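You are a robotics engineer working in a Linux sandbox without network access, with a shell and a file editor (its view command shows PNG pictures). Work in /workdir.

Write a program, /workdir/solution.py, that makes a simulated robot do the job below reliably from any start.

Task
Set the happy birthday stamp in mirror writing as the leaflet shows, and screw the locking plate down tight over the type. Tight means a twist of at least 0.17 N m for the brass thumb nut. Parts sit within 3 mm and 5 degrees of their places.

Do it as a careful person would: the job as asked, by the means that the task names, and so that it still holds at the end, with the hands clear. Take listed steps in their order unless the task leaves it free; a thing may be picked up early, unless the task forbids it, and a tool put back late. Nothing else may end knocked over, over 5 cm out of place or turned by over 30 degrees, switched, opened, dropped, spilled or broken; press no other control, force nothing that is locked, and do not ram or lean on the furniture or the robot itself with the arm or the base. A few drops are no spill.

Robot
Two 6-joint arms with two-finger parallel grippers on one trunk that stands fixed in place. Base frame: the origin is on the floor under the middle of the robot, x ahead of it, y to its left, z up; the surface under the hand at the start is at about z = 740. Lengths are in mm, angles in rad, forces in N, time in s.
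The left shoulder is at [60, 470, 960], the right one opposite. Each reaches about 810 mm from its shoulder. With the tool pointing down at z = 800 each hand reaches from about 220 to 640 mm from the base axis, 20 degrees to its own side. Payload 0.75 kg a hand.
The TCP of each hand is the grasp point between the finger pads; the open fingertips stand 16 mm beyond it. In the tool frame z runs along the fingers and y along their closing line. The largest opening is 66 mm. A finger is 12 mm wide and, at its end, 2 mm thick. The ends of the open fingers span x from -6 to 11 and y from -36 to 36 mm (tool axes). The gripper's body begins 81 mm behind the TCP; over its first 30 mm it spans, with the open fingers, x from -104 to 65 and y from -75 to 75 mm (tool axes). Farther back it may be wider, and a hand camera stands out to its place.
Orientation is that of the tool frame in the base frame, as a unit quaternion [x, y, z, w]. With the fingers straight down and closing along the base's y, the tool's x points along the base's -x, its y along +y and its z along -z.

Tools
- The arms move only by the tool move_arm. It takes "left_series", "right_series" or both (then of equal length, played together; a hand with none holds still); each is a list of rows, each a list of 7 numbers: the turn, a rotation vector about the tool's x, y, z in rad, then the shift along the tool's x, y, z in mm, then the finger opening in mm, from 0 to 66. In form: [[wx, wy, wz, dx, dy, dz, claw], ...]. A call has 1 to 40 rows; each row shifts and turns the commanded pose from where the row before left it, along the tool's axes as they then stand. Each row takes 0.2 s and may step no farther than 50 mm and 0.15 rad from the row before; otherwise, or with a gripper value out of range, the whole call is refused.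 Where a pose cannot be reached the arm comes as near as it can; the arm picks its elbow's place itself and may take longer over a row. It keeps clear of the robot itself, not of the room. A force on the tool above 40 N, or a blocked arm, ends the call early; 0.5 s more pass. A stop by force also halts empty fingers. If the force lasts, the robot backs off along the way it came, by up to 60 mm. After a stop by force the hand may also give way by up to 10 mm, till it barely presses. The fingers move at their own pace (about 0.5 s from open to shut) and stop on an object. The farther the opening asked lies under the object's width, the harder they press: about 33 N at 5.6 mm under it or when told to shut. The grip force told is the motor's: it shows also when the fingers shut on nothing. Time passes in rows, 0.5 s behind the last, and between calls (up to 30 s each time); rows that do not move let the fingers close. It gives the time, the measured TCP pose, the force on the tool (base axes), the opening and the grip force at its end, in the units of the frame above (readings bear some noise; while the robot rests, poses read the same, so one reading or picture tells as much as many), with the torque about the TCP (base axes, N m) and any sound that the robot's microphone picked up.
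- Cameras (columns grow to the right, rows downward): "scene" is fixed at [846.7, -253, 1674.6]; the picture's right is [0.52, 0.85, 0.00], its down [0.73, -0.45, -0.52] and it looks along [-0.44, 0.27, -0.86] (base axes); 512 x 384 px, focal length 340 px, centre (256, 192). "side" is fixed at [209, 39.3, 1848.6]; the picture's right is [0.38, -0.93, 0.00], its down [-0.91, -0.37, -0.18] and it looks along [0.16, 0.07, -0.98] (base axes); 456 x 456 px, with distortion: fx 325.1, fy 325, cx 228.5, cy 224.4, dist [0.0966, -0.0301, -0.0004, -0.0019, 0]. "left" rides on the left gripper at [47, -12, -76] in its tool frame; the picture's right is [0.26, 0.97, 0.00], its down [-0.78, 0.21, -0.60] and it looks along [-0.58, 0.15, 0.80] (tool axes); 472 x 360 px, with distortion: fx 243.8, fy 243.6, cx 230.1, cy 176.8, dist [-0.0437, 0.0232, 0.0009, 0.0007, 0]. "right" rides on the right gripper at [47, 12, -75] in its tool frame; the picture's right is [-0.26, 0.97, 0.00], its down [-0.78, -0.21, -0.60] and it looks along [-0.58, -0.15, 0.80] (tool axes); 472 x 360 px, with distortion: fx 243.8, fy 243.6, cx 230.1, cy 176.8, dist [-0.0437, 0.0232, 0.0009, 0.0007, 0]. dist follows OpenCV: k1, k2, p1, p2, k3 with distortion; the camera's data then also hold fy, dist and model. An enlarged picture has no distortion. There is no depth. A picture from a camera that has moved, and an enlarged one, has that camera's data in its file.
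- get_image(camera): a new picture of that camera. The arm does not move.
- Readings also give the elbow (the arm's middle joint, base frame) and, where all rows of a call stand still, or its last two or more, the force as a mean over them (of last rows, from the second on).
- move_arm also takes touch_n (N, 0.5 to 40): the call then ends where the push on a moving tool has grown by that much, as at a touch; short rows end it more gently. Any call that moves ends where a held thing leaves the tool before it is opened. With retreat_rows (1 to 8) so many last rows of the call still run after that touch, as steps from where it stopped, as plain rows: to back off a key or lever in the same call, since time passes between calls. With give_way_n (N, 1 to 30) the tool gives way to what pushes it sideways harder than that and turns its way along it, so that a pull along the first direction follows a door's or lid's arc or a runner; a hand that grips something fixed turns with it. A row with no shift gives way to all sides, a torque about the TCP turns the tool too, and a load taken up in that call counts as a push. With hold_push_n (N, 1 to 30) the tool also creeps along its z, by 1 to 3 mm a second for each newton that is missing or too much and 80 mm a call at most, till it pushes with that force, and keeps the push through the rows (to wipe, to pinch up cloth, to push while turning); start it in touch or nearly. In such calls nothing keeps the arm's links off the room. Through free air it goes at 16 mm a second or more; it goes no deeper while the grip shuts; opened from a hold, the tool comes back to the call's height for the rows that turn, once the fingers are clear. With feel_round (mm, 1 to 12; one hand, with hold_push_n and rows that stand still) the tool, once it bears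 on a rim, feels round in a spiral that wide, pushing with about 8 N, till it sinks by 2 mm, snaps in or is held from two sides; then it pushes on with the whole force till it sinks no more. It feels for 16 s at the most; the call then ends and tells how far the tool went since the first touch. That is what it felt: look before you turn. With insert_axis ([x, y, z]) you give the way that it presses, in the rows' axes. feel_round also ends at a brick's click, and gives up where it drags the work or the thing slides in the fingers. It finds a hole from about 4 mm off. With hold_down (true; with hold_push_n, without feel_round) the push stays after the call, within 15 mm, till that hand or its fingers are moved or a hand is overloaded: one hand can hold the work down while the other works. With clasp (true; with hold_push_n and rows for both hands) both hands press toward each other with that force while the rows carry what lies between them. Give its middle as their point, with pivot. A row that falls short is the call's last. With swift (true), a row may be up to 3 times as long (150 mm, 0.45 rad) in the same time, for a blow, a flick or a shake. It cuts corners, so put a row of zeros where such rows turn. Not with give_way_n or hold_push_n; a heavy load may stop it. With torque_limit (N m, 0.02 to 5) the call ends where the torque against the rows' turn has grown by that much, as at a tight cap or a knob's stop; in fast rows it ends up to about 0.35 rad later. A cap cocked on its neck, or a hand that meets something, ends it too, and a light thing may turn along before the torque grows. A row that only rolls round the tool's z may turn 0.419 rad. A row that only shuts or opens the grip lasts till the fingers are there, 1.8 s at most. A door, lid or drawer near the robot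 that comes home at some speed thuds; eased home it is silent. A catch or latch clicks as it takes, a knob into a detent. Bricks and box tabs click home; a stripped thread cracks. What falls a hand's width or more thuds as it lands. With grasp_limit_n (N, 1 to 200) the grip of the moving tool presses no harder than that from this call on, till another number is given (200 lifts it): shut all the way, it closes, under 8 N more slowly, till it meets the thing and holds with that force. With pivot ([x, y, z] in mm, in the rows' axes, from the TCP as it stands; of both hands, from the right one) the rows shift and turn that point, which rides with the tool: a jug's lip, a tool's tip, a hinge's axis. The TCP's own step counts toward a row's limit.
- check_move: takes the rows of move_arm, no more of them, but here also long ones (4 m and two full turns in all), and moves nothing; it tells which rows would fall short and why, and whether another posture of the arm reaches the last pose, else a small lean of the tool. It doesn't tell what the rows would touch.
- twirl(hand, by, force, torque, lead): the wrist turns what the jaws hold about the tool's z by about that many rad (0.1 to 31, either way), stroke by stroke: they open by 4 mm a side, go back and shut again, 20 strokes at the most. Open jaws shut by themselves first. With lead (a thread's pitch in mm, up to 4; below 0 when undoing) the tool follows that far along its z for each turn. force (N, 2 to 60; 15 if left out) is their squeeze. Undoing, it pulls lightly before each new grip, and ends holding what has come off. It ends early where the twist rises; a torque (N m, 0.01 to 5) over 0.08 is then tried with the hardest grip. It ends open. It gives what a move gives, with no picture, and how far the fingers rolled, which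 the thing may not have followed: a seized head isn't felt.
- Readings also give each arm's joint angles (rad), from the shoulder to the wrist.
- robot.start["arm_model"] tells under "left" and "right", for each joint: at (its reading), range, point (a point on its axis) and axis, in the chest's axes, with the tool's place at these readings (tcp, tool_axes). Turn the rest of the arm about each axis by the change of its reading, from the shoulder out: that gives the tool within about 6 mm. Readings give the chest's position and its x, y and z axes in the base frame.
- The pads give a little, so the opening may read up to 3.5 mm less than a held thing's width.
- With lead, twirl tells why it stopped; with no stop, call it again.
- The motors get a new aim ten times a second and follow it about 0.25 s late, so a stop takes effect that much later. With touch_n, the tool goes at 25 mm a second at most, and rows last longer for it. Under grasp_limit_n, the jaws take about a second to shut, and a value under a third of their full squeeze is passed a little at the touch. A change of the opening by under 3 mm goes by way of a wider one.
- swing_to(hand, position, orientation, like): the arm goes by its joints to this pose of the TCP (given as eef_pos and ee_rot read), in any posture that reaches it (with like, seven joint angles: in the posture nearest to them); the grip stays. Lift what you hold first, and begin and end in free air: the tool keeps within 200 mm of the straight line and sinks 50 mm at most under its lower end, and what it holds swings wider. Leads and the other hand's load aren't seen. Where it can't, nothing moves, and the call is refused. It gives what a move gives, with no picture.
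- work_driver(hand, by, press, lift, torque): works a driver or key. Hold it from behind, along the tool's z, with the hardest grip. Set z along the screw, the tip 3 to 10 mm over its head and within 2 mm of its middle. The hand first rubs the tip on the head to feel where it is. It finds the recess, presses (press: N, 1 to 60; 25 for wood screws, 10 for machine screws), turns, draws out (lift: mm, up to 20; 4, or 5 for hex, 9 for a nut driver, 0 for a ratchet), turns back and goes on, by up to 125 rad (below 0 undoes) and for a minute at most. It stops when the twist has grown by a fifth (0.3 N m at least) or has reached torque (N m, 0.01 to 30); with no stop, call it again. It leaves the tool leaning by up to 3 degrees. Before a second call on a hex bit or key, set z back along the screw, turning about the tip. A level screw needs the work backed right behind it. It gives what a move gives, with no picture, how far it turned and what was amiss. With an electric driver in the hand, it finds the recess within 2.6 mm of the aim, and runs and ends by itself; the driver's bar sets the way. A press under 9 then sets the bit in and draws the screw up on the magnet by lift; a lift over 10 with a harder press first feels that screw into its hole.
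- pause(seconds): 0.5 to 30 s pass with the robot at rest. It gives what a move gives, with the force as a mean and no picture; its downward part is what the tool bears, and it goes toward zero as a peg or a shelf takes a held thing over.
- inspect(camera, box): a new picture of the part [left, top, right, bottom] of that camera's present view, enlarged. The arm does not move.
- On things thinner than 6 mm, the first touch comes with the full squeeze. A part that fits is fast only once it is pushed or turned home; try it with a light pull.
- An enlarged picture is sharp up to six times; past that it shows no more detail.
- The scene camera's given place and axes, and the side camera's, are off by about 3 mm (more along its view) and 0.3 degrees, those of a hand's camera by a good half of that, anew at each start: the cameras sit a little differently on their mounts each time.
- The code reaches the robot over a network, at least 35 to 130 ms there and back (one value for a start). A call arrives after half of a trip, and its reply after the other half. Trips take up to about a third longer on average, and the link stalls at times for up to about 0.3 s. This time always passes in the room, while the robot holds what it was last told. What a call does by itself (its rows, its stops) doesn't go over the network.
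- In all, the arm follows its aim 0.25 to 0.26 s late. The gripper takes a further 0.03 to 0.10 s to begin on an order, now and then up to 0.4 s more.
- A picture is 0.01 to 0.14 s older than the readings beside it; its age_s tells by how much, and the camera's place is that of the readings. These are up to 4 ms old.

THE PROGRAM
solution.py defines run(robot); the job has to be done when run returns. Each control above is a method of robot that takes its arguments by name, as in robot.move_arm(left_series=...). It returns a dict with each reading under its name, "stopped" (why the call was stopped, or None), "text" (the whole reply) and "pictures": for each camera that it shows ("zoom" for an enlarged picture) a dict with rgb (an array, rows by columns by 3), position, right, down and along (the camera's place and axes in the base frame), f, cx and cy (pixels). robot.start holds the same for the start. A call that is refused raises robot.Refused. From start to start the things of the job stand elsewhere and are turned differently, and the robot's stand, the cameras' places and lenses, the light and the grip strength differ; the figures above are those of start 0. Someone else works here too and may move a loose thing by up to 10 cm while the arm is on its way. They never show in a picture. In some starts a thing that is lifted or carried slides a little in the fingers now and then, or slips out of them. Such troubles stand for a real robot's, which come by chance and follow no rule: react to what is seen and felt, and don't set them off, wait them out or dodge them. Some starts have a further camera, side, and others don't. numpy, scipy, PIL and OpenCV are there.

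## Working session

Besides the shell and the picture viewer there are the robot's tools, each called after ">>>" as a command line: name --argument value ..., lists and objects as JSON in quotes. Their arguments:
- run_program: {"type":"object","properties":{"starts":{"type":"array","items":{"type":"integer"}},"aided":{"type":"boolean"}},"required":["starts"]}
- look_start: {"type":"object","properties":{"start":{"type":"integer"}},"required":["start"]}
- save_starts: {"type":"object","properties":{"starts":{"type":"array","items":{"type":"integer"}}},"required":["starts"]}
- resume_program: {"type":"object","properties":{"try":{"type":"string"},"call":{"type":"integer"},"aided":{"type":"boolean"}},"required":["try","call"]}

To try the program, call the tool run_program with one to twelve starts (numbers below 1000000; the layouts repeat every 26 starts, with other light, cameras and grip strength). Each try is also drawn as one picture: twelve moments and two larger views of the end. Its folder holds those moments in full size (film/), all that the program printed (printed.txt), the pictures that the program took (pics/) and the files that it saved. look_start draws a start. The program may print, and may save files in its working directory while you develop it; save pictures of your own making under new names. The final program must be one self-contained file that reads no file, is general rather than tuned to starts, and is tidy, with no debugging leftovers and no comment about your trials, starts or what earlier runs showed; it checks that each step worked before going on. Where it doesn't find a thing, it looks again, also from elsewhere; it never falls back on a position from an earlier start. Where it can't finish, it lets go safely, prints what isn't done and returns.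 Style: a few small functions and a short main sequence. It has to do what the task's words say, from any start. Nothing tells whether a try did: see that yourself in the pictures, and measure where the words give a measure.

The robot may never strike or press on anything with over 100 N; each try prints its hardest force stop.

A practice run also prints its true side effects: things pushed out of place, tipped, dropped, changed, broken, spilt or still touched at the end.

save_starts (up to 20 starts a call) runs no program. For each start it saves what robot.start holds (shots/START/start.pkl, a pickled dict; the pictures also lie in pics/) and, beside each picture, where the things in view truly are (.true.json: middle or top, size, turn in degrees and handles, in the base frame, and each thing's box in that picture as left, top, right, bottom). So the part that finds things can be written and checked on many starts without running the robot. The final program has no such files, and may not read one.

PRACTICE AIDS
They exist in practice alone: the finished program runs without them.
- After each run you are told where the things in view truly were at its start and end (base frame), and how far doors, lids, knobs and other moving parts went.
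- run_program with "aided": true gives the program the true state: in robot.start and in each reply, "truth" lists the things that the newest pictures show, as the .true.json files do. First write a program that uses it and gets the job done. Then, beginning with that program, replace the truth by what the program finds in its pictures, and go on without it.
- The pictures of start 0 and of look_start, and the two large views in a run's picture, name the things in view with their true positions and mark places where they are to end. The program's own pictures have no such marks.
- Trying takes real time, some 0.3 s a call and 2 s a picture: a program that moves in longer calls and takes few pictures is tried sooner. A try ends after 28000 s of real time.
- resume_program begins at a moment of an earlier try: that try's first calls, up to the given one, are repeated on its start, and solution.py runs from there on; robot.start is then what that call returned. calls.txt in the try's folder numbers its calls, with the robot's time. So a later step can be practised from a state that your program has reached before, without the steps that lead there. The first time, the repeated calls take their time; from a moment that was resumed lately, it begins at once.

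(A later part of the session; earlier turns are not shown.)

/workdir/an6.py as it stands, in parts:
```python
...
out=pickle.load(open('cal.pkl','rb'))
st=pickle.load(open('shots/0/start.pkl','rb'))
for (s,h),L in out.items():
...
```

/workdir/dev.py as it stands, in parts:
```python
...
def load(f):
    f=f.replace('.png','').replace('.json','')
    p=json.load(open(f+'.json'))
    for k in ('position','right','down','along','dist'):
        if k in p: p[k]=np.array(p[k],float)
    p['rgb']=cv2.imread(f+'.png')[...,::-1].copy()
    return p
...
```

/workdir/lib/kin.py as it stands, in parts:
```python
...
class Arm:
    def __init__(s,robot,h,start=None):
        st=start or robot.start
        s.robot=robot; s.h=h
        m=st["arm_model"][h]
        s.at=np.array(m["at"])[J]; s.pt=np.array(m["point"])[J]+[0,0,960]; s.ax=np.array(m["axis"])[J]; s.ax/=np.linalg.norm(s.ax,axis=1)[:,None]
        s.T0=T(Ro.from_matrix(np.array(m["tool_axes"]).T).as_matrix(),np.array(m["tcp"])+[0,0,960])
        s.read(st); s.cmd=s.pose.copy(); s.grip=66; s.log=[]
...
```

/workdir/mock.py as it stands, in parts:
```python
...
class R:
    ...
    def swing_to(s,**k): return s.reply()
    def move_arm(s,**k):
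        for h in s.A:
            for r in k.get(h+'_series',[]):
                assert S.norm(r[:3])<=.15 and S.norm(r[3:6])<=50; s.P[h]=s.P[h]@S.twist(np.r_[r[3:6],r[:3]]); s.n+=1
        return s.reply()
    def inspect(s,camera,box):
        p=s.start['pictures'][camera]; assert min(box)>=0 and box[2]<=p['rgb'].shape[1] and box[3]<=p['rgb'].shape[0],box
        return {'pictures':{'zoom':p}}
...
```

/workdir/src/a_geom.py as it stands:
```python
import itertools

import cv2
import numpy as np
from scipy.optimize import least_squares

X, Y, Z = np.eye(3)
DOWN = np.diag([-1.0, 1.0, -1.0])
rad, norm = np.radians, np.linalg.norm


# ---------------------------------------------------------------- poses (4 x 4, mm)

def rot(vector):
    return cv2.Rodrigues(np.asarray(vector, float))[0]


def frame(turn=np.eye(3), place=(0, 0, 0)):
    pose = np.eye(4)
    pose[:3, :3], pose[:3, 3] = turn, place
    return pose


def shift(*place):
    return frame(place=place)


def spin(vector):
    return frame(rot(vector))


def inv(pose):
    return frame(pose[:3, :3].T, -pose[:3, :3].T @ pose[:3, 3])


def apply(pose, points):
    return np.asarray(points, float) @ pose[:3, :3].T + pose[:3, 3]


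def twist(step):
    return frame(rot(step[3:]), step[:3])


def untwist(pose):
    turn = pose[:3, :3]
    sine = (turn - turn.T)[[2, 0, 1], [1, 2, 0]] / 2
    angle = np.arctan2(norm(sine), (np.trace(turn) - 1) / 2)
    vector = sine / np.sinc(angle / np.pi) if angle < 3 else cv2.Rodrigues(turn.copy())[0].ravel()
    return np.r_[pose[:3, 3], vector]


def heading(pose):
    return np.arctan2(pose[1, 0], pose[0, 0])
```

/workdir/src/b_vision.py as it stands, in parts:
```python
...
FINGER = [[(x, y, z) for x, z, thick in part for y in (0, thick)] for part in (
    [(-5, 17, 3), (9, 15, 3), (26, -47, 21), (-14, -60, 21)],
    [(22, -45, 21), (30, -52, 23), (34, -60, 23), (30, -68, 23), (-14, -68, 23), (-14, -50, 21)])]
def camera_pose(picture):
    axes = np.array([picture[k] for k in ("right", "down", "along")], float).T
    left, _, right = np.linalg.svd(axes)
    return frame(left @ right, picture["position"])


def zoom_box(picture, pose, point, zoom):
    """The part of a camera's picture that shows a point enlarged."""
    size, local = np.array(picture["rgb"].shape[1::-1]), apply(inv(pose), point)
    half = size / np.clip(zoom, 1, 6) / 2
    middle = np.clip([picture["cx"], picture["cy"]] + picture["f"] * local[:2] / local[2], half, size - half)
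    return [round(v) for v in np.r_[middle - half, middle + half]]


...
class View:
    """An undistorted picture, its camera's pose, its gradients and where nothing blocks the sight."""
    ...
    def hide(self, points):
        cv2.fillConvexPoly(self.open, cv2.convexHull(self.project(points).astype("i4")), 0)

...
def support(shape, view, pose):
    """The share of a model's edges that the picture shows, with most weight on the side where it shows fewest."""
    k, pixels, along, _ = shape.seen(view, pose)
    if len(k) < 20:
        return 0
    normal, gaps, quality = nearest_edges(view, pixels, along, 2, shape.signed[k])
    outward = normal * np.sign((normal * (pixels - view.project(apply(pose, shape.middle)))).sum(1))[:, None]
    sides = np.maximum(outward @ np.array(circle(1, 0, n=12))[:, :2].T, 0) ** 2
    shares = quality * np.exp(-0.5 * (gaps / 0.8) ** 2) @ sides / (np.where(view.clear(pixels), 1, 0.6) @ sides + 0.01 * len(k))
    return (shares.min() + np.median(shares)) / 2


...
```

View /workdir/v/a.png

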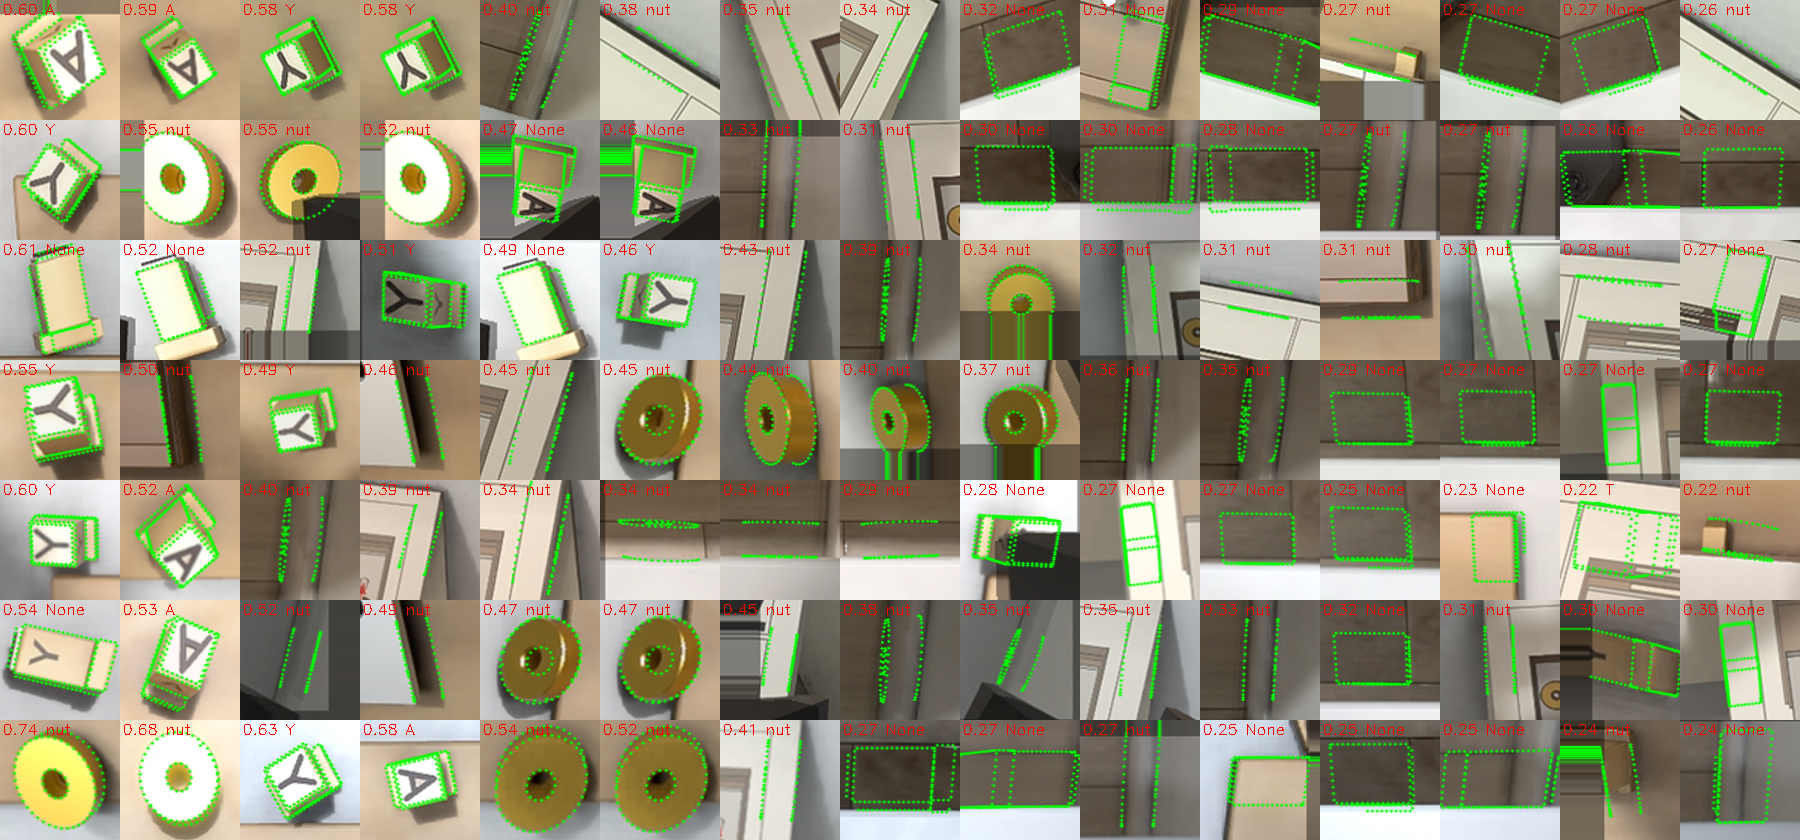

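```bash
cd /workdir
python - <<'E'
import pickle,numpy as np
st=pickle.load(open('shots/0/start.pkl','rb')); print(np.array(st['arm_model']['right']['range']).T, np.array(st['arm_model']['left']['range']).T)
s=open('src/b_vision.py').read()
s=s.replace("    return (shares.min() + np.median(shares)) / 2\n","    return (shares.min() + np.median(shares)) / 2 * (sides.mean(0).min() > 0.03)\n")
open('src/b_vision.py','w').write(s)
E
cat > src/d_arm.py <<'E'


# ---------------------------------------------------------------- the arms

JOINTS = [0, 1, 3, 4, 5, 6]
LINKS = np.array([(0, 0, 0), (59.55, 0, 300), (0, 0, 300), (0, 0, 0), (0, 0, 0), (0, 0, 199.7)])
SAG = np.array([0, 4.1, 3, 12, 8, 0]) * 1e-5           # rad per mm of the hand's lever
FRICTION = np.array([4.7, 11.6, 6.7, 1.3, 1.2, 6.5]) * 1e-3


def quaternion(pose):
    vector = untwist(pose)[3:]
    return [*map(float, vector * np.sinc(norm(vector) / 2 / np.pi) / 2), float(np.cos(norm(vector) / 2))]


class Arm:
    """One arm. Poses are true ones: `offset` and `mount` hold what calibration found."""

    def __init__(self, robot, name):
        model = robot.start["arm_model"][name]
        self.robot, self.name, self.side = robot, name, 1 if name == "right" else -1
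        self.shoulder = np.add(model["point"][1], np.round(robot.start["chest position"]))
        self.limits = np.array(model["range"])[JOINTS].T
        self.offset, self.way, self.claw, self.parked = np.zeros(6), np.zeros(6), 66, False
        self.read(robot.start)
        self.aim, self.lens = self.joints, robot.start["pictures"][name]
        self.mount = self.nominal_mount = inv(self.pose) @ camera_pose(self.lens)
        self.normal = np.tile(np.eye(2) * 2, (6, 1, 1))
        self.moment = 2 * np.c_[SAG * 300, FRICTION]

    def read(self, reply):
        self.joints = np.array(reply[self.name + "_joint angles"])[JOINTS]
        self.gap, self.pose = reply[self.name + "_finger_gap"], self.chain(self.joints + self.offset)[0]
        return reply

    def chain(self, joints):
        """The tool's pose, and each joint's axis and place."""
        turn, place, axes, places = np.eye(3), self.shoulder, [], []
        for angle, axis, link in zip(joints, (Z * self.side, Y, Y, Z * self.side, Y, Z * self.side), LINKS):
            axes.append(turn @ axis)
            places.append(place)
            turn = turn @ rot(axis * angle)
            place = place + turn @ link
        return frame(turn, place), np.array(axes), np.array(places)

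    def solutions(self, poses):
        """The joint readings for many tool poses, and the room left: mm of reach, or centiradians of a joint."""
        wrist, upper = poses[:, :3, 3] - LINKS[5, 2] * poses[:, :3, 2] - self.shoulder, norm(LINKS[1])
        span, crook = norm(wrist, axis=1), np.arctan2(LINKS[1, 0], LINKS[1, 2])
        waist, bend = np.arctan2(wrist[:, 1], wrist[:, 0]), np.arccos(np.minimum((span ** 2 - upper ** 2 - 9e4) / (600 * upper), 1))
        lift = np.arccos(wrist[:, 2] / span) - np.arctan2(300 * np.sin(bend), upper + 300 * np.cos(bend))
        hand = Rotation.from_euler("ZY", np.c_[waist, lift + bend]).inv().as_matrix() @ poses[:, :3, :3]
        joints = np.c_[self.side * waist, lift - crook, bend + crook, self.side * np.arctan2(hand[:, 1, 2], hand[:, 0, 2]),
                       np.arccos(hand[:, 2, 2]), self.side * np.arctan2(hand[:, 2, 1], -hand[:, 2, 0])] - self.offset
        angles = np.c_[joints - self.limits[0], self.limits[1] - joints, 1.8 - abs(joints[:, 3]), joints[:, 4] - 0.25]
        return joints, np.c_[upper + 300 - span, span - 130, 100 * angles - 3].min(1)

    def solve(self, pose, margin=1):
        joints, room = self.solutions(pose[None])
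        return joints[0] if room[0] > margin else None

    def drag(self, joints):
        """What pulls each joint off its aim: the hand's lever and the way it last turned."""
        pose, axes, places = self.chain(joints)
        return np.c_[np.cross(axes, apply(pose, -110 * Z) - places)[:, 2] / 300, self.way]

    def gains(self):
        return np.linalg.solve(self.normal, self.moment[..., None])[..., 0]

    def play(self, aims, claw=None, **options):
        """Sends joint aims as rows, one row each unless it is too long."""
        self.claw, self.parked, rows = self.claw if claw is None else claw, False, []
        for start, end in zip([self.aim, *aims], aims):
            step = untwist(inv(self.chain(start)[0]) @ self.chain(end)[0])
            n = 1 + int(max(norm(step[:3]) / 48, norm(step[3:]) / 0.145))
            rows += [[*map(float, np.r_[step[3:], rot(-step[3:] * k / n) @ step[:3]] / n), self.claw] for k in range(n)]
        self.aim = aims[-1]
        for i in range(0, len(rows), 40):
            reply = self.read(self.robot.move_arm(**{self.name + "_series": rows[i:i + 40]}, **options))
            if reply["stopped"]:
                say("stopped", reply["stopped"])
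                self.aim = self.joints
                break
        return reply

    def follow(self, path, claw=None, pace=40, **options):
        """Goes through joint readings, easing out, with aims that allow for sag and friction."""
        path = np.array([self.joints, *path])
        fine = np.concatenate([np.linspace(a, b, 4, endpoint=False) for a, b in zip(path, path[1:])] + [path[-1:]])
        poses = [self.chain(joints)[0] for joints in fine]
        steps = np.array([untwist(inv(a) @ b) for a, b in zip(poses, poses[1:])])
        rows = np.r_[0, np.cumsum(np.maximum(norm(steps[:, :3], axis=1) / pace, norm(steps[:, 3:], axis=1) / 0.125))]
        ease = min(1, rows[-1]) * np.array([0.4, 0.1, 0])
        marks = np.r_[np.linspace(0, max(rows[-1] - 1, 0), int(np.ceil(rows[-1])))[1:], rows[-1] - ease]
        gains, anchor, aims = self.gains(), self.joints.copy(), []
        for joints in np.array([np.interp(marks, rows, column) for column in fine.T]).T:
            turning = abs(joints - anchor) > 0.002
            self.way[turning], anchor[turning] = np.sign(joints - anchor)[turning], joints[turning]
            if not aims:
                aims.append(self.joints + (self.drag(self.joints) * gains).sum(1))
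            aims.append(joints + (self.drag(joints) * gains).sum(1))
        reply = self.play(aims, claw, **options)
        if not reply["stopped"] and pace >= 40 and abs(self.joints - path[-1]).max() < 0.03:
            drag = self.drag(self.joints) * (abs(path[-1] - path[-2]) > 0.01)[:, None]
            self.normal += drag[:, :, None] * drag[:, None]
            self.moment += drag * (self.aim - self.joints)[:, None]
        return reply

    def straight(self, start, end):
        """Joint readings along the straight line between two tool poses, as far as it is in reach."""
        step = untwist(inv(start) @ end)
        n = 1 + int(max(norm(step[:3]) / 12, norm(step[3:]) / 0.1))
        joints, room = self.solutions(np.array([start @ twist(step * k / n) for k in range(1, n + 1)]))
        return list(joints[room > -8]) or [self.joints]

    def line(self, pose, claw=None, pace=15, **options):
        return self.follow(self.straight(self.pose, pose), claw, pace, **options)

    def rates(self, point):
        """How a point on the tool shifts and turns with each joint."""
        _, axes, places = self.chain(self.joints + self.offset)
        return np.c_[np.cross(axes, point - places), axes].T

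    def inch(self, change, rows=2, claw=None):
        """Turns some joints by a little; the others stay where their friction holds them."""
        turning = abs(change) > 3e-4
        way = np.where(turning, np.sign(change), self.way)
        start, self.way = self.aim + (way - self.way) * self.gains()[:, 1], way
        return self.play([start + change * k / rows for k in range(rows + 1)], claw)

    def trim(self, point, step, turn=0.0, sink=0.0):
        """Joint changes that move a point on the tool sideways and turn it, by the wrist, and sink it, by the shoulder."""
        rates, change = self.rates(point), np.zeros(6)
        change[1] = -sink / rates[2, 1]
        change[3:] = np.linalg.solve(rates[[0, 1, 5], 3:], np.r_[step[:2], turn] - rates[[0, 1, 5], 1] * change[1])
        return np.clip(change, -0.08, 0.08)

    def resync(self):
        """Sets the commanded pose anew, in free air."""
        pose = self.chain(self.aim)[0]
        self.read(self.robot.swing_to(hand=self.name, position=pose[:3, 3].tolist(), orientation=quaternion(pose)))

    def grip(self, claw, **options):
        return self.play([self.aim] * 2, claw, **options)

    def look(self, point, zoom):
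        """An enlarged picture round a point, with the fingers masked."""
        camera = self.pose @ self.mount
        reply = self.robot.inspect(camera=self.name, box=zoom_box(self.lens, camera, point, zoom))
        view = View(reply["pictures"]["zoom"], camera)
        for side, part in itertools.product((1, -1), FINGER):
            view.hide(apply(self.pose, (part + Y * (self.gap / 2 + 0.3)) * [1, side, 1]))
        return view

    def vantage(self, point, distance, yaw=0.0):
        """The steepest pose in reach from which the camera sees a point above the fingers."""
        home = np.cross(Z, self.shoulder - point)
        for lean in rad(np.arange(0, 70, 5)):
            turn = rot(home / norm(home) * lean) @ rot(Z * yaw) @ np.array([Y, X, -Z])
            pose = frame(turn, point) @ shift(0, 0, -distance) @ spin(-0.4 * X) @ inv(self.mount)
            if self.solve(pose, 8) is not None:
                return pose
        return None

    def home(self):
        return frame(DOWN, self.shoulder + [200, -40 * self.side, 40])
E
sed -i 's/^from scipy.optimize import least_squares/from scipy.optimize import least_squares\nfrom scipy.spatial.transform import Rotation/' src/a_geom.py; grep -n "" runs/012_start0/printed.txt | cut -c1-220 | head -40
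```

```text
[[-3.05433 -1.81514  0.       0.03491 -3.05433 -1.8326  -3.05433]
 [ 3.05433  1.22173  0.       3.10669  3.05433  2.19911  3.05433]] [[-3.05433 -1.81514  0.       0.03491 -3.05433 -1.8326  -3.05433]
 [ 3.05433  1.22173  0.       3.10669  3.05433  2.19911  3.05433]]
1:[ 0.89  0.57  1.73 -0.06  0.83  0.47] [ 0.91  1.05  0.73 -0.06  1.36  2.5 ]
2:move err [ 0.11 -0.11 -0.46  0.19  0.06 -0.01]
3:type 0.6996979518085261 [ 1.58  0.55  0.95 -0.   -0.03 -0.09]
4:move err [ 0.23  0.06  1.08  0.2   0.15 -0.23]
5:type 0.7165246135783488 [-0.09  0.07  0.24  0.05 -0.16  0.1 ]
6:grasp err [-0.06  0.1  -0.07  0.08 -0.05 -0.54]
7:gap 13.9 33.4
8:held 0.8404360985742204 [-0.34 -0.61  1.37 -0.15 -0.38 -0.31] [-0.05 -0.48  2.17 -0.02 -0.43 -0.85]
9:held 0.7637952868053884 [-0.08  0.02  0.26 -0.42 -0.03  0.36]
10:holder 0.5106678307656877 [-0.9  -0.17  2.54  1.12 -0.41  0.11]
11:  foot [ 2.96 -0.7   6.5  -1.66 -0.07  0.24]
12:held 0.7817078491249327 [ 0.16 -0.06 -0.22  0.08 -0.05 -0.18]
13:holder 0.5198041410774095 [ 0.64  0.85  0.89 -1.07 -1.05 -0.44]
14:  foot [ 0.39 -0.37  1.33  0.91  1.11 -0.19]
15:held 0.8189470435904468 [-0.02  0.04  0.01  0.1   0.   -0.07]
16:holder 0.4914356530951656 [-0.63 -1.02 -0.49 -0.31  0.1   0.11]
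17:  foot [-0.56  0.45  5.    0.55  0.02  0.05]
18:down 0 0.78 [ 0.02 -0.01 -0.02  0.08 -0.01  0.11] 0.5 [-0.16  0.38  0.2  -0.11  0.2  -0.06]
19:  foot [ 0.08 -0.43  2.17  0.5  -0.51  0.27] [  3.83 -13.53  -9.57  -1.49  -0.94  -3.15]
20:down 1 0.75 [ 0.03 -0.01  0.02  0.   -0.04  0.  ] 0.52 [ 0.03 -0.57  0.43 -0.3   0.13  0.04]
21:  foot [ 0.12 -0.6  -1.1   0.6  -0.75  0.44] [  3.83 -10.53  -9.57  -3.49   1.06   0.85]
22:down 2 0.54 [ 0.07  0.03  0.11  0.04 -0.2  -0.23] 0.49 [ 0.22 -0.35 -0.05  0.3  -0.2   0.12]
23:  foot [ 0.81 -0.78 -5.13  0.1  -1.06  0.2 ] [  3.83 -11.53  -5.57  -3.49  -0.94   2.85]
24:down 3 0.62 [-0.36  0.07 -0.01  0.3   0.59 -0.12] 0.5 [-0.02 -0.1   0.17 -0.81  0.18  0.13]
25:  foot [ 0.28 -0.61 -4.78  1.16 -0.69 -0.06] [ 3.83 -6.53  1.43 -3.49 -5.94  2.85]
26:[ 0.69  0.8   1.29  0.03  0.89 -0.45] [ 0.86  0.89  1.04  0.07  1.11 -0.75]
27:move err [-0.02 -0.72 -0.66 -0.06 -0.06  0.01]
28:type 0.6654736643836623 [-0.85  0.24  1.36 -0.07  0.47 -0.68]
29:move err [-2.58 -1.73 -2.86  0.17 -0.17 -0.34]
30:type 0.6645957763832 [-0.78  0.12  0.38 -0.08  0.    0.18]
31:grasp err [-0.86 -1.01 -2.42  0.25 -0.21 -0.08]
32:gap 13.7 32.9
33:held 0.8061907934103242 [-0.31  1.07 -0.39  0.39  0.55 -0.31] [ 0.1   0.66 -1.42  0.41  0.26 -0.41]
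34:held 0.8102559530537362 [ 0.27 -0.04  0.36  0.01  0.11 -0.07]
35:holder 0.5992167975423595 [ 0.34  0.69 -0.91  1.11  1.3  -0.13]
36:  foot [-0.3   0.69 13.81 -1.03 -1.28  0.26]
37:held 0.7820282659458032 [ 0.01 -0.02  0.22  0.25  0.21 -0.08]
38:holder 0.5714867702515544 [-0.2   0.06  0.23 -0.21  0.13  0.09]
39:  foot [-0.11  0.14  3.58  0.28 -0.13  0.1 ]
40:held 0.7757218409156611 [ 0.01  0.01  0.04  0.08  0.02 -0.05]
```

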